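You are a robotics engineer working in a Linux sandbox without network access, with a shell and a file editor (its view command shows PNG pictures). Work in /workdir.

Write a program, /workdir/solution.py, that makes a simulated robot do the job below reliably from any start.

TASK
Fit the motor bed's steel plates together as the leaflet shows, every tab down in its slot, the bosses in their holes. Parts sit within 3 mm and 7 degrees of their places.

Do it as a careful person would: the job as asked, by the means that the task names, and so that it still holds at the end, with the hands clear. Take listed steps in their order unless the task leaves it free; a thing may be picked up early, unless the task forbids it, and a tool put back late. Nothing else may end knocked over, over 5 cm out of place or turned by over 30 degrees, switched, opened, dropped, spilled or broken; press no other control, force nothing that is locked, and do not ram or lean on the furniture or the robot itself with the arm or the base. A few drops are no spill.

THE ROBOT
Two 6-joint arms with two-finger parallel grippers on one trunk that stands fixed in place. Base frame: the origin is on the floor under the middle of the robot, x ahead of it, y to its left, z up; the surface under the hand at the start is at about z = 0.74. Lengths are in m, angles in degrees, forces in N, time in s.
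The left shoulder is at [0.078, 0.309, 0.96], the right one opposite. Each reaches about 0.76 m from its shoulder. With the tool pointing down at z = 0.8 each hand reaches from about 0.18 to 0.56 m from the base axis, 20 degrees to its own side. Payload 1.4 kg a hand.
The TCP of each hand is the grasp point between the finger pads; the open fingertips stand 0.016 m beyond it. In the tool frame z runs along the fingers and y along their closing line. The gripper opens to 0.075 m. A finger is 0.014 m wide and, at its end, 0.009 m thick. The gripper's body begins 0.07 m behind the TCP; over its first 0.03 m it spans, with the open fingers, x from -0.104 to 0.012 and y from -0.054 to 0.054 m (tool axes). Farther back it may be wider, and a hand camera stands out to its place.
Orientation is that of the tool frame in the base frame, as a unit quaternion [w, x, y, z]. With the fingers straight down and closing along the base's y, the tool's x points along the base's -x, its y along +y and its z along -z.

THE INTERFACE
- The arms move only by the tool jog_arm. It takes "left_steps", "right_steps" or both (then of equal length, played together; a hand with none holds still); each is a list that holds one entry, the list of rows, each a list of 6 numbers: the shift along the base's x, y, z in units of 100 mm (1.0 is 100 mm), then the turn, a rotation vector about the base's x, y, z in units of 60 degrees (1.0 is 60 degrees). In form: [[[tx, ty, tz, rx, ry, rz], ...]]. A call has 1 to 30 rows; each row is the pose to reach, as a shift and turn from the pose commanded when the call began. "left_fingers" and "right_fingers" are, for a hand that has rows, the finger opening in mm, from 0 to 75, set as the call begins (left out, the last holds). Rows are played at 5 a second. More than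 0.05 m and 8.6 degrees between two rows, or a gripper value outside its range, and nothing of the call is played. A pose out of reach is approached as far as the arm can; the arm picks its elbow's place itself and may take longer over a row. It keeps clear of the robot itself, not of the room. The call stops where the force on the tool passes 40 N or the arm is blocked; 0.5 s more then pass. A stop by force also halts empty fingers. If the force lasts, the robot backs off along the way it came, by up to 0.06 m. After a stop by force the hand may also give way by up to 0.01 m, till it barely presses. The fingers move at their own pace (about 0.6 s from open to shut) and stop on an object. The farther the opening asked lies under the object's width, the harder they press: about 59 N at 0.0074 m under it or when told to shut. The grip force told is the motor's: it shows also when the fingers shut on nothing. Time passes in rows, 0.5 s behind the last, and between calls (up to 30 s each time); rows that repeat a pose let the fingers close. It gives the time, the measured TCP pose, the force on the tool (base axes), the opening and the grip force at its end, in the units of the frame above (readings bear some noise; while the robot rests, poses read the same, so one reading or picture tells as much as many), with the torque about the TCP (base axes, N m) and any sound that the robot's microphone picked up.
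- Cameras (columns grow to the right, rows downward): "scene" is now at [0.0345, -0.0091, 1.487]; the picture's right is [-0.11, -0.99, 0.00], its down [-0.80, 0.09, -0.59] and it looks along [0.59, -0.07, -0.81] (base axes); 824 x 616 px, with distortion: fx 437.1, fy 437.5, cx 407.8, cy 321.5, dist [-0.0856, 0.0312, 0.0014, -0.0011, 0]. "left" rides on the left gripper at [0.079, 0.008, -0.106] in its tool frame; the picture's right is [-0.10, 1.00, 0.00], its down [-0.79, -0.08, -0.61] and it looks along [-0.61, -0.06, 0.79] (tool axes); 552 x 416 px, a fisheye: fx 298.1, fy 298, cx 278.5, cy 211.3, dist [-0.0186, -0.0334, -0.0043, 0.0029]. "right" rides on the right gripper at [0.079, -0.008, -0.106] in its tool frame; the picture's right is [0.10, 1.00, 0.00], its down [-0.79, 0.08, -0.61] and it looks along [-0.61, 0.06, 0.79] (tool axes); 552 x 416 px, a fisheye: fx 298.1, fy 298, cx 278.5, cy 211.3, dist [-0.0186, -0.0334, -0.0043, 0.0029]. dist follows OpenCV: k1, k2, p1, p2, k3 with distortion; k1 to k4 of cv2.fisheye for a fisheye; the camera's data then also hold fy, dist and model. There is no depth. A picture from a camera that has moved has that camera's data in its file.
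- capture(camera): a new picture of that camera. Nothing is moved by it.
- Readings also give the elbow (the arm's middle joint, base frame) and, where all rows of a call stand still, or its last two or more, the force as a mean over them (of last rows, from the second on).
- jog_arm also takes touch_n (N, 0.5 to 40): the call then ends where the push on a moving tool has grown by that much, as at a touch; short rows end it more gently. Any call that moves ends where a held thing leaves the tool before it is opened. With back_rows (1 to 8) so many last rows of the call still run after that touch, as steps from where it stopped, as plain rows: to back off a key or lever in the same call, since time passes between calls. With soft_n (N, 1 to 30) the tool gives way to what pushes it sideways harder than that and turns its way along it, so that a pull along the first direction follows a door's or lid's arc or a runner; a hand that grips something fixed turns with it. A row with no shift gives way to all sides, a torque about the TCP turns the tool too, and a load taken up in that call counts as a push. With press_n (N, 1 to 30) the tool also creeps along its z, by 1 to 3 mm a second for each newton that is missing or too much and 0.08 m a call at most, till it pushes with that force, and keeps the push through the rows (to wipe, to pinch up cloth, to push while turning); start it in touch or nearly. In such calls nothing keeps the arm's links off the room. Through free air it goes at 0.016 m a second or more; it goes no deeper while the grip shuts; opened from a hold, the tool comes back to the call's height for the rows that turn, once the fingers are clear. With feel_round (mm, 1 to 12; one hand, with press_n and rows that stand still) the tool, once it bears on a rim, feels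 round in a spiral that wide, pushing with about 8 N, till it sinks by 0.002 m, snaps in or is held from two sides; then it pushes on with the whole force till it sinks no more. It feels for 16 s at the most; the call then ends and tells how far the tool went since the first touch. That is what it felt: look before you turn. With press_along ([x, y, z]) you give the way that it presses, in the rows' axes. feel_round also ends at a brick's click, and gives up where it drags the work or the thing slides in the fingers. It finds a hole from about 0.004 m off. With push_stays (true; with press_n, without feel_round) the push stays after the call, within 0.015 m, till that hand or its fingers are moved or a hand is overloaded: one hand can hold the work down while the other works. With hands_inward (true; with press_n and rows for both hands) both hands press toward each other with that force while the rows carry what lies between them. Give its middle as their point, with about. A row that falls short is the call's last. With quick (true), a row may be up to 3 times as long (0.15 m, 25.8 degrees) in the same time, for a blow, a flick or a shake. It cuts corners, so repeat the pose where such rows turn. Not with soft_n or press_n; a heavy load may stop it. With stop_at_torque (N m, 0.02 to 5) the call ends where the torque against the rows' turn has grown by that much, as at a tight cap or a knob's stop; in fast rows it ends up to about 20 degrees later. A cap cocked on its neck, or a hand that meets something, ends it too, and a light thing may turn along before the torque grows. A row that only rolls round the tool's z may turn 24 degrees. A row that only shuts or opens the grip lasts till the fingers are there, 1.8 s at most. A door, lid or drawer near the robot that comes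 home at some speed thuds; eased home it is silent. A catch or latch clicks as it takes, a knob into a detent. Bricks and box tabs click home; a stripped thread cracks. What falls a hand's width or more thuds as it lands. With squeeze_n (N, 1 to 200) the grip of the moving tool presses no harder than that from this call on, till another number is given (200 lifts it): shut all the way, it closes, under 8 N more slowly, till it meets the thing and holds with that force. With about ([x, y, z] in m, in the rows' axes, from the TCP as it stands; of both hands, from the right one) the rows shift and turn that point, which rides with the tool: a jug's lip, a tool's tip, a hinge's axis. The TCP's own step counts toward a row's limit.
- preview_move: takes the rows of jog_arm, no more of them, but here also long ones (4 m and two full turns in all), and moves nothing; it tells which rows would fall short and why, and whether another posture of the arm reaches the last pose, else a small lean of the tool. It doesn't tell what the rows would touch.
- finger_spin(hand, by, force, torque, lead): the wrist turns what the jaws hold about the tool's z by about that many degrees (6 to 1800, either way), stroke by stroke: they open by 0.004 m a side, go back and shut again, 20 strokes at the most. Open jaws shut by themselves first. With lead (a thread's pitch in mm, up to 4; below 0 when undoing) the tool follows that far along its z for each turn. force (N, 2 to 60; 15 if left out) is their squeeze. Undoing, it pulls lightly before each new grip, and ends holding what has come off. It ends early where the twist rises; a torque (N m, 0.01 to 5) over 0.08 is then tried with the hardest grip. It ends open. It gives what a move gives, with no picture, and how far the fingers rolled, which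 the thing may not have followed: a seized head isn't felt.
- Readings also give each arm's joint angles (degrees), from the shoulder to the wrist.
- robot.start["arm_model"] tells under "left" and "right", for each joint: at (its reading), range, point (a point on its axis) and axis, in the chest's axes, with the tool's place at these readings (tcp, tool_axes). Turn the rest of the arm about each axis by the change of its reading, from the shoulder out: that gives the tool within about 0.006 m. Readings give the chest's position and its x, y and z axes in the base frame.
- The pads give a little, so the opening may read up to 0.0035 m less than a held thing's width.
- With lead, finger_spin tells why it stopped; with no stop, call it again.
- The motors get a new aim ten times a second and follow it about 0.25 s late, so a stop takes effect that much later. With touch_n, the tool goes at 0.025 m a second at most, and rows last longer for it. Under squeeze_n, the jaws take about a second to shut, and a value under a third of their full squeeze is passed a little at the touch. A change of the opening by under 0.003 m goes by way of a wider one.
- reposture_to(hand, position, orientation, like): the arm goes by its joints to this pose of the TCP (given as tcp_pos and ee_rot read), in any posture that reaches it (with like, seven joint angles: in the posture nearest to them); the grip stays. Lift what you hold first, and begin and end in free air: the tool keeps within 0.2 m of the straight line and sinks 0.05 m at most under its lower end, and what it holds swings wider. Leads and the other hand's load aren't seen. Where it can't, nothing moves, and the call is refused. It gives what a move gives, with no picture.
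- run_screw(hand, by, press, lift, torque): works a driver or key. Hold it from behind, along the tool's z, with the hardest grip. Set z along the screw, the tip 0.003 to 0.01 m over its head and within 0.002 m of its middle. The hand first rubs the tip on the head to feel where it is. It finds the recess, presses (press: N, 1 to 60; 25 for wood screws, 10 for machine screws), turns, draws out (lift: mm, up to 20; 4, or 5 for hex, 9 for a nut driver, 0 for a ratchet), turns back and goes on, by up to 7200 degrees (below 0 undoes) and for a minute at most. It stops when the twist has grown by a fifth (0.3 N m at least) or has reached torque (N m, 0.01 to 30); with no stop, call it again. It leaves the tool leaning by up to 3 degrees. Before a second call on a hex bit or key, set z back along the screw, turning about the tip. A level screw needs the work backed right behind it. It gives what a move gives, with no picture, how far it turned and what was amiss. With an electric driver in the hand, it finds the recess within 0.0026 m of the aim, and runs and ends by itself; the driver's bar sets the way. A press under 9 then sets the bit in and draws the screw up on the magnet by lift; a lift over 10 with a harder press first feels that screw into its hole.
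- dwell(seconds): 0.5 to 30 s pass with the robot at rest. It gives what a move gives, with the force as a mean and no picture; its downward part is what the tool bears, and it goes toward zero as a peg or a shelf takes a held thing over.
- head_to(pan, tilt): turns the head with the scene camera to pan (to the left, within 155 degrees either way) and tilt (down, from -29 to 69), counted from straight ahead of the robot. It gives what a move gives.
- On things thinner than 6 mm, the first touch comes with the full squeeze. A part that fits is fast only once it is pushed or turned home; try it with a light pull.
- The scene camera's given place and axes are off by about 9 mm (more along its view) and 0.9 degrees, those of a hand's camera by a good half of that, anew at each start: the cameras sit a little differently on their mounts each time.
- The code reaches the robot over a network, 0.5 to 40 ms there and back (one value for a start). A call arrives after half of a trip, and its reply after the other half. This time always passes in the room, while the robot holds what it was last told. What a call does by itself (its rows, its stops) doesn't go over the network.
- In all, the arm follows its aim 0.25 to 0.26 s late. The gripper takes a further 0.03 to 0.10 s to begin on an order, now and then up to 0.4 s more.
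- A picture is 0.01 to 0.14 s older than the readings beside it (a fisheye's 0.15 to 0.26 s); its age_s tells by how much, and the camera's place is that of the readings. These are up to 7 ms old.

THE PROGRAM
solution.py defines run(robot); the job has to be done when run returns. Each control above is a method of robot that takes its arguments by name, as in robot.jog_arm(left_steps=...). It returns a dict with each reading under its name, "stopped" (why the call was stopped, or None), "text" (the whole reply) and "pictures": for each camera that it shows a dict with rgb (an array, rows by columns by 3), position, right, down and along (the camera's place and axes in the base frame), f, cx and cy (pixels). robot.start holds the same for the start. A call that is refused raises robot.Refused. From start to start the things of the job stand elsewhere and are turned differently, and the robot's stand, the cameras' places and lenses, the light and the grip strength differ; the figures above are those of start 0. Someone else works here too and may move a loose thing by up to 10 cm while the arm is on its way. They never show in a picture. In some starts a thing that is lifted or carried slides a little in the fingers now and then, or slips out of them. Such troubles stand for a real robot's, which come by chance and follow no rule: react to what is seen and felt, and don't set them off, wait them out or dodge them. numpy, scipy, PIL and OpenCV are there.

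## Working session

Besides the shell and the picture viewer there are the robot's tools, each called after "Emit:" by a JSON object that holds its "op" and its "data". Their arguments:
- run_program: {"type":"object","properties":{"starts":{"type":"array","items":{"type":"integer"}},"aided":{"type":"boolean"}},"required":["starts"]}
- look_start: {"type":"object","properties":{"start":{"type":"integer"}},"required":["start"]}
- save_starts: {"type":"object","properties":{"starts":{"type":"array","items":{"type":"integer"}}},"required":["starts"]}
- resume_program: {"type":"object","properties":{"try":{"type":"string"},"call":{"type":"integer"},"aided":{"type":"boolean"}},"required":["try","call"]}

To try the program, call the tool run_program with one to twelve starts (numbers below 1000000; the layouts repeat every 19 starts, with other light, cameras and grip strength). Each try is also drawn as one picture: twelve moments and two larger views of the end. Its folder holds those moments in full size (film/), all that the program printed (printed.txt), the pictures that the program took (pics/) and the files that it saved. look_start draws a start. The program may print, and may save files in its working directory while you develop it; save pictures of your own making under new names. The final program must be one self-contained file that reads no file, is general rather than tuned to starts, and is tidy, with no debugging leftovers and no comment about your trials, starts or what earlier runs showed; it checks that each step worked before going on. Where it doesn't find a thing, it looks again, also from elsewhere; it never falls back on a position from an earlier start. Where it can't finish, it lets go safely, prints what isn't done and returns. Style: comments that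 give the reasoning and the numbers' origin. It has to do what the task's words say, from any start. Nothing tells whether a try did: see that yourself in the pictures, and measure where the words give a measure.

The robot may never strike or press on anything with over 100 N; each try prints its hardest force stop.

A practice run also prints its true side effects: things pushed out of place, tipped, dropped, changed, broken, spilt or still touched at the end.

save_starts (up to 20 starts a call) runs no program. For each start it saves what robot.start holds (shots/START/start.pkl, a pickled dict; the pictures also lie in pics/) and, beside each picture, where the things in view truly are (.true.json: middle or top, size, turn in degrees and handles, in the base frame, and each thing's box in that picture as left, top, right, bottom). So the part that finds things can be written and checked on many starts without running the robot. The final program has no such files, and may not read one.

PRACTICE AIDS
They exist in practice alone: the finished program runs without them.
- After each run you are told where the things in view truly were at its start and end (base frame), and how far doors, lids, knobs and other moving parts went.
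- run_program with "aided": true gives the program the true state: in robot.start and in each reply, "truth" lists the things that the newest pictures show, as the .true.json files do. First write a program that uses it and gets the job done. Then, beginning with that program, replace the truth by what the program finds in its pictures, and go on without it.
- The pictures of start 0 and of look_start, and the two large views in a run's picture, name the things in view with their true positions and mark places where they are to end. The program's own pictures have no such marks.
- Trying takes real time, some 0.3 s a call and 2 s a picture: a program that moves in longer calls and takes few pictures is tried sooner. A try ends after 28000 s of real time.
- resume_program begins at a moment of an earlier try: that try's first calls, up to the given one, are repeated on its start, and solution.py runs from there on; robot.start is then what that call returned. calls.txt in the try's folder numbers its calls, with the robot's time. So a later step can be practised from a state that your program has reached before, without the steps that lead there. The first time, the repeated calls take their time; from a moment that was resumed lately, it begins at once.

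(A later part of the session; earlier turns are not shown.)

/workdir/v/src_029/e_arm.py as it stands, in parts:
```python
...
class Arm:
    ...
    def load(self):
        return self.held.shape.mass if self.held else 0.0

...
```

```bash
cd /workdir && cat src/e_arm.py src/i_handle.py
```

```text
# --------------------------------------------------------------------------------------
# Driving an arm. All moves are planned in joint angles and sent as rows of poses.
# --------------------------------------------------------------------------------------

class Trouble(Exception):
    """A step went wrong in a way that a fresh look and another try may mend."""


class Lost(Trouble):
    """A thing is not where it was believed to be. Its pose is the best guess of where to look for it."""

    def __init__(self, thing, how="is not where it was"):
        super().__init__(f"the {thing.shape.name} {how}")
        self.thing = thing


class Link:
    """The robot, with its newest readings."""

    def __init__(self, robot):
        self.robot, self.reading = robot, robot.start

    def call(self, control, **arguments):
        try:
            self.reading = getattr(self.robot, control)(**arguments)
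        except self.robot.Refused as refusal:
            raise Trouble(f"{control} was refused: {refusal}") from None
        return self.reading

    def picture(self, camera):
        return self.robot.capture(camera=camera)["pictures"][camera]


class Arm:
    STIFFNESS = np.array([80.0, 80.0, 80.0, 12.0, 10.0, 10.0])         # N m per rad, from the sag under a known load
    FRICTION = np.array([0.25, 0.75, 0.55, 0.4, 0.38, 0.4]) * DEG      # by this much a joint trails its command

    def __init__(self, link, hand):
        self.link, self.hand = link, hand
        self.calibration = Calibration(hand)
        self.friction = self.FRICTION.copy()
        self.trim = np.zeros(6)       # what the command needs on top of friction and load, learnt as it goes
        self.side = np.zeros(6)       # the way each joint last moved
        self.drift = np.zeros(6)      # what the newest picture showed beyond the calibration
        self.held, self.grip = None, None     # the part in the hand, and its pose in the tool's frame
        self.newest_view = None
        self.aim = self.goal = self.angles
        self.aim_known = False

    @property
    def angles(self):
        """The joints as read, in this program's counting. They are told to 0.1 degrees only, the TCP's place more finely."""
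        reading, mirror = self.link.reading, 1 if self.hand == "left" else -1
        q = np.array(reading[self.hand + "_joint angles"])[[0, 1, 3, 4, 5, 6]] - [0, 0, 90, 90, 90, 0]
        axes = forward(self.hand, q * [-mirror, 1, 1, 1, mirror, mirror] * DEG)[0][:3, :3]
        return backward(self.hand, pose(reading[self.hand + "_tcp_pos"],
                                        orthonormal(axes + 2 * from_quaternion(reading[self.hand + "_ee_rot"]))))

    @property
    def opening(self):
        return self.link.reading[self.hand + "_gripper_width"]

    @property
    def load(self):
        return self.held.shape.mass if self.held else 0.0

    def tool_at(self, angles):
        return moved(self.calibration.tool(angles, self.side, self.load)[0], self.drift)

    @property
    def tool(self):
        return self.tool_at(self.angles)

    def rough_angles(self, tool):
        """Good to half a degree, and quick."""
        return backward(self.hand, self.calibration.unshift @ tool) - self.calibration.values[6:12]

    def angles_for(self, tool):
        """The readings at which the tool truly is at this pose."""
        angles = self.rough_angles(tool)
        for _ in range(3):
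            angles = backward(self.hand, moved(forward(self.hand, angles)[0], difference(tool, self.tool_at(angles))))
        return angles

    def things(self, angles=None, opening=None):
        """The hand and the arm as shapes."""
        tool, places = self.calibration.tool(self.angles if angles is None else angles, self.side, self.load)
        return hand_things(moved(tool, self.drift), self.opening if opening is None else opening) + limb_things(places)

    def _play(self, aims, **options):
        """Send commanded angles, one row each."""
        while len(aims):
            origin = forward(self.hand, self.aim)[0]
            rows = np.array([difference(forward(self.hand, aim)[0], origin) for aim in aims[:30]])
            rows = rows[:max(1, np.sum(np.cumsum(np.linalg.norm(rows[:, 3:], axis=1) > 100 * DEG) == 0))]
            steps = {self.hand + "_steps": [(rows / np.repeat([0.1, 60 * DEG], 3)).tolist()]}
            reply = self.link.call("jog_arm", **steps, **options)
            self.aim, aims = aims[len(rows) - 1], aims[len(rows):]
            if reply["stopped"] or "short by" in reply["text"]:
                self.aim = self.goal = self.angles
                self.aim_known = False
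                self.check_hold()
                raise Trouble(f"the {self.hand} arm: {reply['stopped'] or 'the pose is out of reach'}")
            self.check_hold()

    def check_hold(self):
        if self.held and (self.opening < 2 * MM or "left the tool" in (self.link.reading.get("stopped") or "")):
            thing, self.held = self.held, None
            thing.pose = self.tool @ self.grip
            self.goal = self.angles
            raise Lost(thing, "slipped out of the fingers")

    def renew_aim(self):
        """After a stop the commanded pose is known only roughly; a move to where the arm is sets it anew."""
        here = forward(self.hand, self.angles)[0]
        try:
            self.link.call("reposture_to", hand=self.hand, position=here[:3, 3].tolist(),
                           orientation=to_quaternion(here[:3, :3]), like=list(self.link.reading[self.hand + "_joint angles"]))
        except Trouble:
            return
        self.aim, self.goal, self.aim_known = backward(self.hand, here), self.angles, True

    def follow(self, path, push=None, bear=1.0, fingers=None, shake=None):
        """Go through these readings, one row each.

        The joints are soft, so the command leads each by its friction, and by the bend that the load (`bear` of it)
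        and the wanted `push` (force and the point where it acts, one pair a row) will cause. With `shake` (one number
        a row, in units of the friction) the command goes to and fro instead, so that the joints cannot stick.
        """
        aims, last = [], self.aim
        for row, angles in enumerate(path):
            self.side = np.clip(self.side + (angles - self.goal) / (0.06 * DEG), -1, 1) * (shake is None)
            lead = self.side * self.friction if shake is None else (-1) ** row * shake[row] * self.FRICTION * [1, 1, -1, 1, 1, 1]
            self.goal = angles
            tool, _, slopes = forward(self.hand, angles)
            forces = [] if push is None else [(push[row][0], apply(tool, push[row][1]))]
            if self.held:
                forces.append((EZ * 9.81 * self.load * bear, apply(tool @ self.grip, self.held.shape.middle)))
            wrench = sum((np.r_[force, cross(at - tool[:3, 3], force)] for force, at in forces), np.zeros(6))
            aim = angles + lead + self.trim + slopes.T @ wrench / self.STIFFNESS
            aim = np.clip(aim, LOWEST + np.array([1, 1, 4, 1, 1, 1]) * DEG, HIGHEST - DEG / 2)
            aims += self.between(last, aim, 45 * MM, 7.5)
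            last = aim
        self._play(aims, **({} if fingers is None else {self.hand + "_fingers": float(fingers / MM)}))

    def between(self, start, end, step, degrees, ease=False):
        """Angles from start to end, so close that the tool moves `step` and turns `degrees` at most."""
        poses = [forward(self.hand, start + (end - start) * t)[0] for t in np.linspace(0, 1, 5)]
        pace = 4 * max(np.linalg.norm(difference(a, b).reshape(2, 3), axis=1) @ np.diag([1 / step, 1 / (degrees * DEG)]) @ axis
                       for a, b in zip(poses, poses[1:]) for axis in np.eye(2))
        count = int(pace * (1.35 if ease else 1.05)) + (2 if ease else 1)
        t = np.arange(1, count + 1) / count
        if ease:                  # gentle at both ends, so that nothing held is shaken
            t = t - 0.55 * np.sin(2 * np.pi * t) / (2 * np.pi)
        return [start + (end - start) * share for share in t]

    def glide(self, end, step):
        """Straight to this pose of the tool, by `step` and 4 degrees a row at most."""
        start = self.tool_at(self.goal)
        change = difference(end, start)
        count = 1 + int(max(np.linalg.norm(change[:3]) / step, np.linalg.norm(change[3:]) / (4 * DEG)))
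        self.follow([self.angles_for(moved(start, change * (i + 1) / count)) for i in range(count)])

    def learn_lag(self, rate):
        """In free air, whatever the joints still miss goes into the next commands."""
        miss = np.clip(self.goal - self.angles, -1.5 * DEG, 1.5 * DEG)
        self.trim = self.trim + rate * miss
        self.friction = np.clip(self.friction + 0.12 * miss * self.side, 0.5 * self.FRICTION, 1.8 * self.FRICTION)

    def steady(self, tool, within, size=2.2):
        """Come to rest at this pose in free air. A shake that dies away leaves each joint within about 0.06 degrees."""
        goal = self.angles_for(tool)
        self.follow(self.between(self.goal, goal, 8 * MM, 2.5))
        for _ in range(4):
            self.side = np.zeros(6)
            goal = self.angles_for(tool)
            self.follow([goal] * 18, shake=np.r_[np.linspace(size, 0.8, 16), 0, 0])
            self.trim = self.trim + 0.7 * np.clip(goal - self.angles, -DEG, DEG)
            miss = difference(self.tool, tool)
            if np.linalg.norm(miss[:3]) + 0.05 * np.linalg.norm(miss[3:]) < within:
                break


# --------------------------------------------------------------------------------------
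# Taking parts up and putting them down.
# --------------------------------------------------------------------------------------

def check_on(bench, arm, thing, search=12 * MM, turns=(0,)):
    """Find a resting part again with this hand's camera; how far it was from where it was believed to be."""
    before, view = thing.probes, bench.look(arm.hand)
    # The rest and the block are light; a part that is slid, or falls, takes them along.
    beside = [base for base in bench.fixtures if base.shape in (REST, BLOCK) and base.nearest(before, 0.04) < 0.04]
    shifted = [follow_base(bench, base, [view], 6 * MM) for base in beside]
    result = find_near(bench, [view], thing, search, turns)
    if not result.good or len(turns) > 1 or search > 20 * MM: show('check', [view], [thing], bench.things)  #DEV
    if thing.shape is BOSS and result.support < 0.62:      # it may have tipped or rolled
        match, boss = boss_at([view], thing.middle[:2], [t for t in bench.things if t is not thing], max(search, 21 * MM), 6)
        if boss: trace('other lie?', match, boss.middle, boss.pose[:3, 2]); show('lie', [view], [boss], [t for t in bench.things if t is not thing])  #DEV
        if match > max(result.support + 0.06, CONVINCING):
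            thing.pose = boss.pose
            return np.inf
    if not result.good:
        raise Lost(thing)
    return np.inf if any(shifted) else np.linalg.norm(thing.probes - before, axis=1).max()


def holds(arm, width):
    """The pads give, so the opening reads up to 3.5 mm too small; on a 5 mm plate it reads about 4.3 mm."""
    return max(2 * MM, width - 4.5 * MM) < arm.opening < width + 2 * MM


def close_on(bench, plan):
    """Look at the part from just above, come down and shut the fingers on it."""
    arm, grip, thing = plan.arm, plan.grip, plan.thing
    trace('TAKE', thing.shape.name, arm.hand, plan.cost, grip.width / MM, to_six(inverse(pose(axes=DOWN)) @ grip.tool) * UNITS)  #DEV
    thing.pose = plan.start
    thing.balks += 1
    bench.travel(arm, arm.angles_for(above(thing.pose @ grip.tool, ABOVE)), fingers=grip.width + plan.spare)
    if check_on(bench, arm, thing) > 10 * MM and not bench.holder(thing):
        thing.balks -= 1
        raise Trouble(f"the {thing.shape.name} is not quite where it was")
    thing.tried.append((arm.hand, grip.tool))
    target = thing.pose @ grip.tool
    arm.glide(above(target, ABOVE - 12 * MM), 6 * MM)
    arm.learn_lag(0.5)
    arm.glide(target, 8 * MM)
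    trace('miss', difference(arm.tool, target) * UNITS)  #DEV
    if np.linalg.norm(difference(arm.tool, target)[:3]) > 3 * MM:
        trim = arm.trim
        arm.learn_lag(0.6)
        arm.follow([arm.goal] * 2)
        if difference(arm.tool, target)[2] > 4.5 * MM:
            arm.trim = trim
            raise Lost(thing, "or something beside it is in the way of the fingers")
    # The pads centre the part; it can be off only along them.
    slip = to_six(inverse(arm.tool) @ target) * [1, 0, 1, 0, 1, 0]
    trace('miss', difference(arm.tool, target) * UNITS)  #DEV
    arm.follow([arm.goal] * 3, fingers=0)
    trace('width', arm.opening / MM)  #DEV
    if not holds(arm, grip.width):
        arm.follow([arm.goal] * 3, fingers=grip.width + plan.spare)
        raise Lost(thing, "did not come between the fingers as it should")
    arm.held, arm.grip, thing.balks, thing.penned = thing, from_six(slip) @ inverse(grip.tool), 0, False
    return target


def take(bench, plan):
    bench.park(bench.arms[other(plan.arm.hand)])
    target = close_on(bench, plan)
    plan.thing.likely = [plan.thing.pose]
    plan.arm.glide(above(target, lift_height(plan.thing.shape)), 6 * MM)


def let_go(arm):
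    """Take the strain out of the arm first, or it would spring against the part as the fingers open. The tool's pose."""
    here = arm.angles
    arm.follow([here] * 6, bear=0, shake=[1.4, 1.4, 1.2, 1, 0, 0])
    thing, arm.held = arm.held, None
    thing.pose, thing.balks = arm.tool @ arm.grip, 0
    arm.follow([here] * 3, fingers=min(arm.opening + 11 * MM, WIDE), shake=[0] * 3)
    trace('let go, spring', difference(arm.tool, arm.tool_at(here)) * UNITS)  #DEV
    return arm.tool_at(here)


def hand_over(bench, offer, plan):
    giver, taker, thing = offer.arm, plan.arm, offer.thing
    trace('PASS', thing.shape.name, offer.goal[:3, 3], offer.goal[2, :3])  #DEV
    bench.park(taker)
    tool = offer.goal @ inverse(giver.grip)
    bench.travel(giver, giver.angles_for(tool))
    giver.steady(tool, 2 * MM)
    close_on(bench, plan)
    taker.follow([taker.goal] * 2)        # it takes up the weight
    giver.glide(let_go(giver) @ shift(z=-ABOVE), 6 * MM)
    taker.check_hold()
    bench.park(giver)


def put_down(bench, arm, goal):
    thing, tool = arm.held, goal @ inverse(arm.grip)
    trace('PUT', thing.shape.name, goal[:3, 3], goal[2, :3])  #DEV
    bench.travel(arm, arm.angles_for(above(tool, ABOVE)))
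    thing.likely.insert(0, goal)
    if thing.shape in PLATES:     # the grooves are 8 mm wide
        arm.steady(above(tool, 24 * MM), MM)
    else:
        arm.glide(above(tool, 8 * MM), 8 * MM)
        arm.learn_lag(0.5)
    arm.glide(above(tool, -5 * MM), 2 * MM)
    arm.glide(above(let_go(arm), ABOVE), 6 * MM)
    thing.pose = pose([*thing.pose[:2, 3], goal[2, 3]], goal[:3, :3])
    check_on(bench, arm, thing)


def back_off(bench, arm):
    """After a stop, straight up into free air."""
    if not arm.aim_known:
        arm.renew_aim()
    for _ in range(2):
        if bench.clearance(arm, arm.angles, bench.obstacles(arm)) < 10 * MM and arm.tool[2, 3] < TALLEST + 0.08:
            arm.glide(above(arm.tool, 40 * MM), 5 * MM)
```

```bash
cd /workdir && cat src/ii_drag.py src/k_run.py
```

```text
# --------------------------------------------------------------------------------------
# Far out the fingers can only point away from the shoulder, so a rail that lies crosswise there cannot be
# gripped; nor can one that leans on something. It is drawn into the open with the shut fingertips in its end slot.
# --------------------------------------------------------------------------------------

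SLOT = 75 * MM                    # from the rail's middle
TRAIL = 0.15                      # the rail follows like a trailer with its axle about this far behind the fingertips
STRIDE = 15 * MM


class Pointer:
    """Poses of a hand with its lowest fingertip on a point. The hand is spun, to keep its camera off the bench.

    Spun by 90 degrees and wide open, the lower finger is almost as low as the gripper's body, and reaches farthest.
    """

    def __init__(self, arm, spin, obstacles, near, steepest=-15, swing=0):
        self.arm, self.spin, self.swing, self.obstacles, self.known = arm, spin, swing, obstacles, {}
        self.opening, flattest = (WIDE, -84) if abs(spin) == 90 else (0, -66)
        self.corner = np.array([0 if self.opening else 7 * MM, -np.sign(spin) * (9 * MM + self.opening / 2), 16 * MM])
        # For each reach, the pitch is as steep as the joints allow.
        reaches, pitches = np.arange(0.3, 0.8, 0.003), np.arange(steepest, flattest, -1)
        outward = unit((near - SHOULDER[arm.hand]) * [1, 1, 0])
        tools = np.array([[self.tool(near, pitch) for pitch in pitches]] * len(reaches))
        tools[..., :3, 3] += (reaches - (near - SHOULDER[arm.hand]) @ outward)[:, None, None] * outward
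        able = leeway(arm.rough_angles(tools)) > np.interp(reaches, (0.66, 0.76 if self.opening else 0.73), (12, 0.5))[:, None]
        self.reaches, self.pitches = reaches[able.any(1)], pitches[able.argmax(1)[able.any(1)]]

    def tool(self, point, pitch=None):
        way = (point - SHOULDER[self.arm.hand])[:2]
        pitch = np.interp(np.linalg.norm(way), self.reaches, self.pitches) if pitch is None else pitch
        axes = tool_axes(heading(way) + self.swing, pitch) @ rotation(EZ * self.spin * DEG)
        return pose(point - axes @ self.corner, axes)

    def fits(self, point):
        reach = np.linalg.norm((point - SHOULDER[self.arm.hand])[:2])
        if not (len(self.reaches) and self.reaches[0] < reach < self.reaches[-1]):
            return False
        tool = self.tool(point)
        wrist = limb_things(forward(self.arm.hand, self.arm.rough_angles(tool))[1])[2:] if tool[0, 3] < 0.45 else []
        return self.obstacles.clearance(hand_things(tool, self.opening) + wrist, 4 * MM) >= 4 * MM

    def can(self, spot):
        """Whether the hand has room with its tip on a rail there, to the nearest centimetre."""
        key = (round(spot[0], 2), round(spot[1], 2))
            self.known[key] = self.fits(np.r_[key, TABLE + 7 * MM])


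def floor_plan(bench, without):
    """A function that tells how far spots on the bench are from anything that stands on it."""
    cell, (corner, far) = 2 * MM, bench.region
    taken = np.ones(np.ceil((far - corner) / cell).astype(int), np.uint8)
    taken[round((bench.edge - corner[0]) / cell):-2, 2:-2] = 0
    for thing in bench.things:
        for prism in thing.shape.prisms if thing is not without else ():
            corners = np.array([(*point, z) for point in prism.loops[0] for z in (prism.low, prism.high)]) @ prism.axes
            cv2.fillConvexPoly(taken, cv2.convexHull(np.rint((apply(thing.pose, corners)[:, 1::-1] - corner[::-1]) / cell).astype(np.int32)), 1)
    room = cell * (cv2.distanceTransform(1 - taken, cv2.DIST_L2, 5) - cv2.distanceTransform(taken, cv2.DIST_L2, 5))

    def look_up(spots):
        at = np.clip(np.rint((spots - corner) / cell).astype(int), 0, np.array(room.shape) - 1)
        return room[at[..., 0], at[..., 1]]
    return look_up


def trailing(state):
    """The rail's pose from the slot's place and the rail's direction."""
    return shift(*(state[:2] + SLOT * state[2:]), TABLE + 3.5 * MM) @ turn(EZ, heading(state[2:]))


def crowding(states, room):
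    """The rail is 17 mm to each side, and is to pass things by 6 mm; what that lacks, summed along it."""
    stations = np.linspace(SLOT - 84 * MM, SLOT + 84 * MM, 17)[:, None]
    return np.maximum(23 * MM - room(states[:, None, :2] + stations * states[:, None, 2:]), 0).sum(1)


def drag_paths(pointer, start, room):
    """Stride by stride, the best ways for the slot to all that is newly in reach, and their costs."""
    strides = STRIDE * np.array([(np.cos(a), np.sin(a)) for a in np.arange(16) * np.pi / 8])
    paths, costs, seen = start[None, None], np.zeros(1), set()
    least = crowding(paths[:, -1], room)
    while True:
        last = np.repeat(paths[:, -1], len(strides), 0)
        parent, moves = np.repeat(np.arange(len(paths)), len(strides)), np.tile(strides, (len(paths), 1))
        states = np.c_[last[:, :2] + moves, unit(TRAIL * last[:, 2:] - moves)]
        crowd = crowding(states, room)
        bend = np.linalg.norm(moves - (paths[:, -1, :2] - paths[:, -2, :2])[parent], axis=1) if paths.shape[1] > 1 else 0
        total = costs[parent] + crowd + bend ** 2 / STRIDE
        # It is pulled or swung but not pushed, and never gets more crowded than it has been.
        fine = (crowd < 1.1 * least[parent] + 3 * MM) & (np.sum(moves * last[:, 2:], 1) < 0.25 * STRIDE) & (room(states[:, :2]) > 4 * MM)
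        cells, kept = np.rint(states / [0.012, 0.012, 0.12, 0.12]).astype(int).tolist(), []
        for i in np.flatnonzero(fine)[np.argsort(total[fine])]:
            if tuple(cells[i]) not in seen and pointer.can(states[i]):
                seen.add(tuple(cells[i]))
                kept.append(i)
        if not kept:
            return
        paths = np.concatenate([paths[parent[kept]], states[kept, None]], 1)
        costs, least = total[kept], np.minimum(least[parent], crowd)[kept]
        yield paths, costs


def outlook(states, room):
    """How far the rail's middle is inside the hands' reach, and what it lacks of lying free with room for the fingers."""
    middles = states[:, :2] + SLOT * states[:, 2:]
    ways = [middles - shoulder[:2] for shoulder in SHOULDER.values()]
    # The hands reach 0.47 m when pointing down, and up to 0.17 m more along the rail when it points their way.
    spare = np.max([0.47 + 0.17 * np.abs(np.sum(unit(way) * states[:, 2:], 1)) - np.linalg.norm(way, axis=1) for way in ways], 0)
    return np.minimum(spare, 0.03), crowding(states, room) + 3 * np.maximum(38 * MM - room(middles), 0)


def plan_drag(bench, rail, place):
    """The hand and the shortest way for its tip to where the rail can be taken for its place.

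    Failing that, the way to where it lies most free and near, from where its other end may be drawn; else None.
    """
    room, obstacles, searches = floor_plan(bench, rail), around(bench, rail), []
    starts = np.array([np.r_[rail.pose[:2, 3] - SLOT * along, along] for along in both_ways(unit(rail.pose[:2, 0]))])
    for arm, spin in itertools.product(bench.arms.values(), both_ways(45)):
        pointer = Pointer(arm, spin, obstacles, np.r_[rail.middle[:2], TABLE + 7 * MM])
        searches += [(pointer, drag_paths(pointer, start, room)) for start in starts if room(start[:2]) > 4 * MM and pointer.can(start)]
    most, hopeful = np.subtract(*outlook(starts, room)).max() + (8 - 15 * rail.balks) * MM, None
    for stride, (pointer, search) in itertools.product(range(50), searches):
        for paths, costs in itertools.islice(search, 1):
            spare, lack = outlook(paths[:, -1], room)
            ready = np.flatnonzero((spare > 0) & (lack == 0))
            if len(ready):
                path = paths[ready[np.argmin((costs - spare)[ready])]]
                plan = plan_fitting(bench, rail, place, trailing(path[-1]))
                if plan and plan.cost < 14:
                    return pointer, path
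            hope = spare - lack - stride * MM
            if stride > 0 and hope.max() > most:
                most, hopeful = hope.max(), (pointer, paths[hope.argmax()])
    return hopeful


def draw_along(pointer, points, force):
    """Come down on the first point, bear on it with this force and go through the others."""
    arm, start = pointer.arm, pointer.tool(points[0])
    arm.glide(shift(z=12 * MM) @ start, 6 * MM)
    arm.learn_lag(0.5)
    arm.glide(shift(z=3 * MM) @ start, 3 * MM)
    trace('  over', difference(arm.tool, start) * UNITS)  #DEV
    fine = [points[0]] * 4 + [a + (b - a) * t for a, b in zip(points, points[1:]) for t in (0.5, 1)] + [points[-1]] * 4
    # The soft arm would trail behind, so it leans the way that it goes with about what the friction takes.
    ways = [unit(b - a) for a, b in zip(fine[:1] + fine, fine)]
    pushes = [force * (0.1 * sum(ways[max(i - 3, 0):i + 1]) - EZ * min(1, (i + 1) / 4)) for i in range(len(fine))]
    arm.follow([arm.angles_for(pointer.tool(point)) for point in fine], [(push, pointer.corner) for push in pushes])
    reached = apply(arm.tool, pointer.corner)
    trace('  drawn', (points[-1] - points[0]) / MM, 'miss', (reached - points[-1]) / MM, np.array(arm.link.reading[arm.hand + '_ft_force']))  #DEV
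    arm.follow([arm.angles] * 3, [(pushes[-1] * share, pointer.corner) for share in (0.5, 0, 0)])
    arm.glide(shift(z=45 * MM) @ arm.tool, 6 * MM)
    return reached


def point_at(bench, pointer, thing, point):
    """Bring the fingertip over a point of a part and look at the part; the point, as it is then seen to lie."""
    arm, local = pointer.arm, apply(inverse(thing.pose), point)
    bench.park(bench.arms[other(arm.hand)])
    bench.travel(arm, arm.angles_for(shift(z=45 * MM) @ pointer.tool(point)), fingers=pointer.opening)
    if check_on(bench, arm, thing) > 15 * MM:
        raise Trouble(f"the {thing.shape.name} is not quite where it was")
    thing.likely = [thing.pose]
    return apply(thing.pose, local)


def drag(bench, rail, pointer, path):
    """One stroke of up to 15 cm; then the rail is looked at again."""
    path = path[:11]
    trace('DRAG', pointer.arm.hand, pointer.spin, path[0] * 1000, path[-1] * 1000)  #DEV
    slot = np.array([-SLOT * np.sign(rail.pose[:2, 0] @ path[0, 2:]), 0, 0])
    start = point_at(bench, pointer, rail, apply(rail.pose, slot) + 3.5 * MM * EZ)
    reached = draw_along(pointer, [start] + [np.r_[state[:2], TABLE + 7 * MM] for state in path[1:]], 8)
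    rail.pose = trailing(np.r_[reached[:2], path[-1, 2:]])
    check_on(bench, pointer.arm, rail, 30 * MM, range(-24, 25, 4))


class Stroke:
    """A fingertip comes down at `start` with `force` (N) and goes straight along `way`; after `idle` the part moves too."""

    def __init__(self, cost, pointer, start, way, force, idle=0.0, length=0.0):
        self.cost, self.pointer, self.start, self.way, self.force, self.idle, self.length = cost, pointer, start, way, force, idle, length


def strokes(bench, thing, obstacles):
    """A flat part is drawn by its top. So can a boss be, but it tips over; it stays up if pushed low with a finger's side."""
    ways = [np.array([np.cos(a), np.sin(a), 0]) for a in np.arange(12) * np.pi / 6]
    for arm, side in itertools.product(bench.arms.values(), (1, -1)):
        if thing.shape is BOSS:
            foot, top = (np.r_[thing.middle[:2], z] for z in (thing.probes[:, 2].min() + 5 * MM, thing.probes[:, 2].max()))
            for swing in (0, 12, 24, 36):
                pointer = Pointer(arm, 90 * side, obstacles, foot, -56, swing * side)
                way, _, ahead = pointer.tool(foot, -89.9)[:3, :3].T
                yield Stroke(0, pointer, foot + (ahead * 8 - way * 28) * MM, way, 3, 10 * MM)
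            pointer = Pointer(arm, 90 * side, obstacles, top, -76)
            yield from (Stroke(7.5 + on / 4, pointer, top + way * on * MM, way, 5) for way in ways for on in (-6, 0, 6))
        elif abs(thing.pose[2, 2 if thing.shape is RAIL else 1]) > 0.7:
            for spin in (45, 90):
                pointer = Pointer(arm, spin * side, obstacles, thing.middle + 3 * MM * EZ)
                yield from (Stroke(spin / 90, pointer, thing.middle + 3 * MM * EZ, way, 10) for way in ways)


def plan_nudge(bench, thing):
    """The best short stroke after which the part can be gripped; None if there is none."""
    shape, obstacles, best = thing.shape, around(bench, thing), Stroke(16 + 4 * thing.balks, None, None, None, 0)

    @functools.lru_cache(maxsize=None)
    def pick_cost(*step):
        picks = any_picks(bench, Thing(shape, pose(step) @ thing.pose), obstacles)
        return picks[0].cost if picks else np.inf
    for stroke in sorted(strokes(bench, thing, obstacles), key=lambda stroke: stroke.cost):
        for centimetres in range(12):
            length = centimetres * 10 * MM
            step, cost = stroke.way * max(length - stroke.idle, 0), stroke.cost + 30 * length
            there = Thing(shape, pose(step) @ thing.pose)
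            if cost > best.cost or not stroke.pointer.fits(stroke.start + stroke.way * length) or length > stroke.idle and (
                    there.overlaps(obstacles.things) or there.probes[:, 0].min() < min(bench.edge, thing.probes[:, 0].min())):
                break
            if centimetres in (5, 8, 11):     # it is to do also if the part stops a little short
                cost += max(pick_cost(*step), pick_cost(*(0.8 * step)))
                if cost < best.cost:
                    best = Stroke(cost, stroke.pointer, stroke.start, stroke.way, stroke.force, stroke.idle, length)
    return best if best.pointer else None


def nudge(bench, thing, stroke):
    pointer = stroke.pointer
    trace('NUDGE', thing.shape.name, pointer.arm.hand, pointer.spin, pointer.swing, stroke.start, stroke.way * stroke.length, stroke.force)  #DEV
    start = point_at(bench, pointer, thing, stroke.start)
    reached = draw_along(pointer, [start + stroke.way * length for length in np.linspace(0, stroke.length, 11)], stroke.force)
    thing.pose, thing.balks = shift(*(reached - start - stroke.way * stroke.idle)[:2]) @ thing.pose, 0
    check_on(bench, pointer.arm, thing, 30 * MM, (0,) if thing.shape is BOSS else range(-24, 25, 4))


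# --------------------------------------------------------------------------------------
# The job. Each step is chosen from how things stand, so that after any trouble the work simply goes on.
# --------------------------------------------------------------------------------------

def place_for(bench, thing):
    return next(place for place in open_places(bench) if place.shape is thing.shape)


def on_the_work(bench, thing):
    points = apply(inverse(bench.sole.pose), thing.probes)
    return np.any(np.all(np.abs(points[:, :2]) < SOLE.box[1, :2], 1) & (points[:, 2] > -2 * MM))


def lift_over(bench, thing, picks):
    """Lay a part where it can be taken for its place; whether there was a way to.

    A plate is best stood in a groove, or else passed to the other hand.
    """
    if not picks:
        return False
    place, plan, passing = place_for(bench, thing), None, None
    if thing.shape in PLATES:
        plan = plan_laying(bench, picks, place, [free_grooves(bench, thing)])
        passing = None if plan else plan_passing(bench, picks, place)
    if not plan and not passing:
        plan = plan_laying(bench, picks, place, free_spots(bench, thing))
    if (plan or passing) and not bench.holder(thing):
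        take(bench, plan or passing[0])
    if plan:
        put_down(bench, plan.arm, plan.goal)
    elif passing:
        hand_over(bench, *passing)
    return bool(plan or passing)


def slide_over(bench, thing):
    way = plan_drag(bench, thing, place_for(bench, thing)) if thing.shape is RAIL else None
    stroke = None if way else plan_nudge(bench, thing)
    if way:
        drag(bench, thing, *way)
    elif stroke:
        nudge(bench, thing, stroke)
    return bool(way or stroke)


def move_over(bench, thing, first=True):
    """Bring a part to a better spot or lie, or first one that hinders that; whether there was a way to."""
    thing.moves += 1
    picks = any_picks(bench, thing, around(bench, thing))
    if picks and picks[0].cost + 4 * thing.balks < 12:
        return lift_over(bench, thing, picks) or slide_over(bench, thing)
    return (first and any(move_over(bench, part, False) for part in hindrances(bench, thing))
            or slide_over(bench, thing) or lift_over(bench, thing, picks))


def lay_down(bench, arm):
    if arm.held.balks > 4 or not lift_over(bench, arm.held, [as_held(arm)]):
        plan = plan_parting(bench, arm)
        if plan is None:
            raise Trouble(f"there is nowhere to lay the {arm.held.shape.name}")
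        put_down(bench, arm, plan.goal)


def carry_on(bench, arm):
    """With a part still in the hand: fit it if it is its turn and the grip allows, else lay it down."""
    place, thing, plan = open_places(bench)[0], arm.held, None
    thing.balks += 1
    if thing.shape is place.shape and thing.balks < 3 and not any(on_the_work(bench, part) for part in bench.loose if part is not thing):
        plan = plan_move([as_held(arm)], place.pose, around(bench, thing), ENTRY[place.shape] + 30 * MM)
    return set_in(bench, arm, plan.goal) if plan else lay_down(bench, arm)


def look_ahead(bench):
    """The ribs will stand in the way of some parts that can be reached now; whether one such was moved."""
    for thing in bench.loose:
        if thing.shape not in PLATES and thing.moves < 6:
            plan = plan_fitting(bench, thing, place_for(bench, thing))
            if (plan is None or plan.cost > 12 + 2 * thing.moves) and move_over(bench, thing):
                return True
            thing.moves = 6
    return False


def make_room(bench, parts):
    """For parts that cannot be got at: move a neighbour, or take the last part off the work again."""
    beside = [thing for thing in bench.loose if thing not in parts and thing.moves < 9
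              and any(thing.nearest(part.probes, 0.04) < (0.04 if part.shape in PLATES or thing.shape not in PLATES else 0.02)
                      for part in parts)]
    if any(move_over(bench, thing) for thing in beside):
        return True
    part = parts[0]
    if (part.penned or part.balks > 1) and any(np.linalg.norm(thing.middle - part.middle) < 0.2 for thing in bench.fitted):
        thing = max(bench.fitted, key=lambda thing: (PARTS.index(thing.shape), -np.linalg.norm(thing.middle - part.middle)))
        thing.home, part.penned, part.balks = None, True, 0
        bench.fitted.remove(thing)
        bench.loose.append(thing)
        return move_over(bench, thing)
    return False


def next_step(bench):
    for arm in bench.arms.values():
        if arm.held and not bench.missing:
            return carry_on(bench, arm)
    if bench.missing:
        return search(bench)
    place = open_places(bench)[0]
    wanted = [thing for thing in bench.loose if thing.shape is place.shape]
    if any(accept(bench, thing, place.pose) for thing in wanted):     # it slipped straight into its place
        return None
    in_the_way = sorted((thing for thing in bench.loose if thing.penned or on_the_work(bench, thing)),
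                        key=lambda thing: -thing.middle[2])
    if len(in_the_way) > 1 or (in_the_way and in_the_way[0] not in wanted):
        wanted = in_the_way
    elif not bench.fitted and look_ahead(bench):
        return None
    else:
        wanted = in_the_way or wanted
        plan = cheapest(plan_fitting(bench, thing, place) for thing in wanted)
        if plan and plan.cost + 4 * plan.thing.balks > 20 and plan.thing.moves < 9 and move_over(bench, plan.thing):
            return None
        if plan:
            take(bench, plan)
            return set_in(bench, plan.arm, plan.goal)
    if not any(move_over(bench, thing) for thing in wanted) and not make_room(bench, wanted):
        wanted[0].balks += 1
        raise Lost(wanted[0], "cannot be taken as it lies")
    return None


def attempt(bench, step):
    """Do one step from clear air; whether it went without trouble."""
    try:
        for arm in bench.arms.values():
            back_off(bench, arm)
        step(bench)
    except Trouble as trouble:
        note(trouble)
        trace('TROUBLE', trouble)  #DEV
        if isinstance(trouble, Lost) and not bench.holder(trouble.thing):
            lose(bench, trouble.thing)
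        return False
    return True


def inspect(bench):
    """With the last part in, look the whole work over from both sides."""
    check_fitted(bench, [view for view in look_around(bench, [bench.sole.pose[:2, 3]]) if view.anchored])


def do_job(bench):
    steps, fewest = 0, len(open_places(bench))
    while open_places(bench) and steps < 90:          # steps since the work last got further; a trouble counts as four
        checkpoint(bench)  #DEV
        steps += 1 if attempt(bench, next_step) else 4
        if len(open_places(bench)) < fewest:
            steps, fewest = 0, len(open_places(bench))
        if not open_places(bench):
            steps += 15
            attempt(bench, inspect)


def clear_hands(bench):
    for arm in bench.arms.values():
        if arm.held:
            arm.held.balks += 3
            lay_down(bench, arm)
    bench.park(*bench.arms.values())


def run(robot):
    cv2.setNumThreads(1)
    bench = Bench(robot)
    surveyed = any(attempt(bench, survey) for _ in range(3))
    if surveyed:
        do_job(bench)
    any(attempt(bench, clear_hands) for _ in range(4))
    left = [place.shape.name for place in open_places(bench)] if surveyed else ["all parts"]
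    note("Not fitted: " + ", ".join(left) if left else "All 14 parts are in their places.")
```

View /workdir/runs/029_start100/s0066_check.jpg

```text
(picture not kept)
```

```bash
cd /workdir && cat rec.py && python3 - <<'E'
import pickle,numpy as np
log=pickle.load(open('runs/029_start100/log.pkl','rb'))
print(type(log),len(log))
for i in range(58,66):
    e=log[i]
    print(i,[type(x) for x in e] if isinstance(e,(list,tuple)) else type(e))
    try:
        name,args,rep=e
        print(name,{k:(np.array(v).shape if isinstance(v,list) else v) for k,v in args.items()})
        print({k:v for k,v in rep.items() if k.startswith('left') or k in('stopped','time')})
    except Exception as x: print(x)
E
```

```text
# dev only: records every reply (without pixels) so that a run can be replayed offline
import pickle,time,traceback,os
class Recorder:
    def __init__(s,robot):
        s._r=robot; s.start=robot.start; s.Refused=robot.Refused; s.log=[('start',{},s._strip(robot.start))]
    def _strip(s,r):
        r=dict(r); r['pictures']={k:{a:b for a,b in p.items() if a!='rgb'} for k,p in r.get('pictures',{}).items()}; return r
    def __getattr__(s,name):
        def f(**kw):
            try: r=getattr(s._r,name)(**kw)
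            except s.Refused as e: s.log.append((name,kw,{'refused':str(e)})); raise
            s.log.append((name,kw,s._strip(r))); return r
        return f
    def save(s): pickle.dump(s.log,open('log.pkl','wb'))
UNITS=np.r_[[1000]*3,[1/DEG]*3]
np.set_printoptions(precision=2,suppress=True,linewidth=200)
_T={'r':None,'f':None,'t0':time.time()}
def _fmt(w):
    if isinstance(w,(float,np.floating)): return '%.2f'%w
    if isinstance(w,np.ndarray): return '['+' '.join('%.2f'%x if np.abs(w).max()>0.9 or w.size!=3 else '%.3f'%x for x in w.ravel())+']'
    if isinstance(w,(tuple,list)): return '('+' '.join(map(_fmt,w))+')'
    return str(w)
def trace(*w):
    line=' '.join(map(_fmt,w))
    if _T['r'] is None: print(line); return
    if _T['f'] is None: _T['f']=open('trace.txt','w')
    _T['f'].write('%d %s\n'%(len(_T['r'].log)-1+_T.get('base',0),line)); _T['f'].flush()
def _overlay(view,things,others,scale=2):
    im=cv2.resize(view.rgb[...,::-1],None,fx=scale,fy=scale,interpolation=cv2.INTER_CUBIC); e=Edges(view,things,others,3.0)
    if len(e):
        _,px,n=e.draw(np.eye(4)); w,c=e.look(px,n,2); m=(c*np.exp(-0.5*(w/0.8)**2)).max(1)
        for p,g in zip(px,m): cv2.circle(im,tuple(int(round(v*8)) for v in ((p+0.5)*scale-0.5)),6,(0,255,0) if g>0.3 else (0,0,255),-1,cv2.LINE_AA,3)
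    return im
def show(name,views,things,others,extra=None):
    if _T['r'] is None: return
    memo={}; pickle.dump([_pack([things,others,extra,[v.blockers for v in views]],memo),[(dict(v.picture,rgb=cv2.imencode('.png',v.rgb)[1]),v.pose,cv2.imencode('.png',v.usable)[1],v.anchored) for v in views]],open('s%04d_%s.pkl'%(len(_T['r'].log)-1,name),'wb'))
    ims=[]
    for v in views:
        im=_overlay(v,things,others); c=np.clip(v.project(things[0].middle).round().astype(int),(180,150),v.size-np.array([180,150]))*2
        ims.append(im[c[1]-300:c[1]+300,c[0]-360:c[0]+360])
    cv2.imwrite('s%04d_%s.jpg'%(len(_T['r'].log)-1,name),np.hstack(ims),[1,88])
def _shapes():
    d={s.name:s for s in (SOLE,LONG_RIB,MIDDLE_RIB,END_RIB,EYE,RAIL,BOSS,LONG_STAND,SHORT_STAND,REST,BLOCK,LEAFLET,DECK,PALM,CAMERA)}
    d.update({'finger':FINGERS[1],'finger-':FINGERS[-1],'arm':LIMBS[3],'arm1':LIMBS[1],'arm2':LIMBS[2]}); return d
def _pack(o,memo):
    if id(o) in memo: return ('ref',memo[id(o)])
    if isinstance(o,Shape): return ('shape',[k for k,v in _shapes().items() if v is o][0])
    if isinstance(o,Link): return ('link',)
    if isinstance(o,(Bench,Arm,Thing,View,Calibration)):
        memo[id(o)]=n=len(memo); d=dict(o.__dict__)
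        if isinstance(o,View): d={k:d[k] for k in ('focal','centre','dist','fisheye','pose','size','usable')}
        return ('obj',n,type(o).__name__,{k:_pack(v,memo) for k,v in d.items()})
    if isinstance(o,dict): return ('dict',[(_pack(k,memo),_pack(v,memo)) for k,v in o.items()])
    if isinstance(o,(list,tuple,set)): return (type(o).__name__,[_pack(v,memo) for v in o])
    return ('val',o)
def _unpack(p,link,memo):
    k=p[0]
    if k=='ref': return memo[p[1]]
    if k=='shape': return _shapes()[p[1]]
    if k=='link': return link
    if k=='obj':
        o=memo[p[1]]=object.__new__(globals()[p[2]]); o.__dict__.update({a:_unpack(v,link,memo) for a,v in p[3].items()}); return o
    if k=='dict': return {_unpack(a,link,memo):_unpack(v,link,memo) for a,v in p[1]}
    if k in('list','tuple','set'): return {'list':list,'tuple':tuple,'set':set}[k](_unpack(v,link,memo) for v in p[1])
    return p[1]
def checkpoint(bench):
    if _T['r'] is None: return
    _T['r'].save()
    if os.path.exists('/workdir/v/stop') or time.time()-_T['t0']>float(open('/workdir/v/limit').read()): raise KeyboardInterrupt
    n=len(_T['r'].log)-1
    while _T['r'].log[n][0]=='capture': n-=1
    n+=_T.get('base',0); trace('checkpoint',n,'t',bench.link.reading['time'],'wall',int(time.time()-_T['t0']),'cpu',int(time.process_time()),'MB',__import__('resource').getrusage(0).ru_maxrss//1000); pickle.dump(_pack(bench,{}),open('cp%d.pkl'%n,'wb'))
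def restore(path,robot):
    b=_unpack(pickle.load(open(path,'rb')),Link(robot),{}); b.fixtures=[t for t in b.fixtures if t.shape is not DECK]
    for o,fresh in [(t,Thing(t.shape,t.pose)) for t in b.things+b.missing]+[(a,Arm(b.link,a.hand)) for a in b.arms.values()]+[(b,Bench(robot))]:
        for k,v in fresh.__dict__.items(): o.__dict__.setdefault(k,v)
    return b
def load_shown(path):
    p,V=pickle.load(open(path,'rb')); things,others,extra,bl=_unpack(p,None,{}); views=[]
    for (pic,ps,us,an),b in zip(V,bl):
        v=View(dict(pic,rgb=cv2.imdecode(pic['rgb'],1))); v.pose=ps; v.usable=cv2.imdecode(us,0); v.anchored=an; v.blockers=b; views.append(v)
    return views,things,others,extra
def peek(arm,goal):
    b=_T.get('peek')
    if b is None: return
    drift,cal=arm.drift,arm.calibration; learn=cal.learn; cal.learn=lambda *a:None
    views=[b.look(h) for h in (arm.hand,other(arm.hand))]; del cal.learn
    tool=arm.tool; seen=to_six(inverse(goal)@tool@arm.grip)*UNITS
    r=refit(views,arm.held,b.things,spreads((2,0.7,2),(1.0,2,0.5)),frame=tool)
    trace('     peek by camera',seen,'in hand',r.six*UNITS,r.support); show('peek',views,[arm.held,b.sole]+b.fitted,b.things,(tool@arm.grip,tool)); arm.drift=drift
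<class 'list'> 601
58 [<class 'str'>, <class 'dict'>, <class 'dict'>]
jog_arm {'left_steps': (1, 28, 6), 'left_fingers': 0.0}
{'stopped': None, 'time': 171.8, 'left_tcp_pos': [0.692, 0.215, 0.839], 'left_ee_rot': [0.262, -0.323, 0.893, -0.171], 'left_ft_force': [-4.9, 0.1, 0.1], 'left_mean force': [-5.41, 0.49, 0.35], 'left_moment': [-0.01, 0.02, 0.0], 'left_gripper_width': 0.0, 'left_grip_force': 41.1, 'left_joint angles': [3.3, 71.0, 0.0, 32.2, 40.7, 84.1, 45.1], 'left_elbow': [0.3291, 0.2815, 1.047], "left joints allow a turn about the tool's z of": [10.0, -70.0]}
59 [<class 'str'>, <class 'dict'>, <class 'dict'>]
capture {'camera': 'left'}
{'stopped': None}
60 [<class 'str'>, <class 'dict'>, <class 'dict'>]
jog_arm {'left_steps': (1, 6, 6)}
{'stopped': None, 'time': 173.9, 'left_tcp_pos': [0.6902, 0.2136, 0.8031], 'left_ee_rot': [0.258, -0.323, 0.895, -0.169], 'left_ft_force': [1.4, -0.4, 1.5], 'left_moment': [0.01, 0.04, -0.01], 'left_gripper_width': 0.0, 'left_grip_force': 40.6, 'left_joint angles': [3.5, 72.3, 0.0, 37.5, 34.6, 84.1, 45.0], 'left_elbow': [0.3304, 0.2814, 1.0391], "left joints allow a turn about the tool's z of": [160.0, -70.0]}
61 [<class 'str'>, <class 'dict'>, <class 'dict'>]
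jog_arm {'left_steps': (1, 4, 6)}
{'stopped': None, 'time': 175.3, 'left_tcp_pos': [0.6904, 0.2129, 0.7933], 'left_ee_rot': [0.258, -0.322, 0.895, -0.17], 'left_ft_force': [0.0, -1.2, 0.3], 'left_moment': [0.02, 0.04, -0.01], 'left_gripper_width': 0.0, 'left_grip_force': 40.3, 'left_joint angles': [3.5, 73.0, 0.0, 38.4, 33.0, 84.1, 45.0], 'left_elbow': [0.331, 0.2817, 1.0346], "left joints allow a turn about the tool's z of": [160.0, -70.0]}
62 [<class 'str'>, <class 'dict'>, <class 'dict'>]
jog_arm {'left_steps': (1, 28, 6)}
{'stopped': 'stopped in row 15 (left hand): the force on the tool passed its limit at 40 N (the readings are from after the stop); the commanded pose is now the measured one', 'time': 179.0, 'left_tcp_pos': [0.7198, 0.2839, 0.7697], 'left_ee_rot': [0.317, -0.359, 0.863, -0.163], 'left_ft_force': [0.8, 0.6, 4.6], 'left_moment': [0.01, 0.06, 0.04], 'left_gripper_width': 0.0, 'left_grip_force': 0.1, 'left_joint angles': [-2.5, 77.3, 0.0, 37.8, 23.3, 85.3, 44.6], 'left_elbow': [0.3383, 0.3133, 1.0182], "left joints allow a turn about the tool's z of": [160.0, -70.0]}
63 [<class 'str'>, <class 'dict'>, <class 'dict'>]
reposture_to {'hand': 'left', 'position': (3,), 'orientation': (4,), 'like': (7,)}
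{'stopped': None, 'time': 179.7, 'left_tcp_pos': [0.7201, 0.2827, 0.7704], 'left_ee_rot': [0.317, -0.359, 0.862, -0.165], 'left_ft_force': [-0.7, -0.1, -0.1], 'left_moment': [-0.03, -0.02, 0.02], 'left_gripper_width': 0.0, 'left_grip_force': 0.1, 'left_joint angles': [-2.4, 77.3, 0.0, 37.8, 23.3, 85.1, 44.6], 'left_elbow': [0.3383, 0.3133, 1.0182]}
64 [<class 'str'>, <class 'dict'>, <class 'dict'>]
jog_arm {'left_steps': (1, 9, 6)}
{'stopped': None, 'time': 182.1, 'left_tcp_pos': [0.7098, 0.298, 0.8006], 'left_ee_rot': [0.317, -0.358, 0.863, -0.163], 'left_ft_force': [3.4, 0.6, -0.7], 'left_moment': [-0.01, -0.01, 0.02], 'left_gripper_width': 0.0, 'left_grip_force': 0.0, 'left_joint angles': [-3.9, 70.2, 0.0, 45.0, 23.4, 84.3, 43.3], 'left_elbow': [0.328, 0.3184, 1.0464], "left joints allow a turn about the tool's z of": [160.0, -70.0]}
65 [<class 'str'>, <class 'dict'>, <class 'dict'>]
jog_arm {'left_steps': (1, 9, 6), 'left_fingers': 0.0}
{'stopped': None, 'time': 187.5, 'left_tcp_pos': [0.6924, 0.2175, 0.8329], 'left_ee_rot': [0.258, -0.324, 0.895, -0.165], 'left_ft_force': [-3.4, 0.2, -0.6], 'left_mean force': [-3.05, 0.22, -0.35], 'left_moment': [-0.01, -0.04, -0.02], 'left_gripper_width': 0.0, 'left_grip_force': 0.0, 'left_joint angles': [3.2, 72.9, 0.0, 29.5, 42.3, 84.5, 44.8], 'left_elbow': [0.33, 0.2855, 1.0381], "left joints allow a turn about the tool's z of": [10.0, -70.0]}
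```

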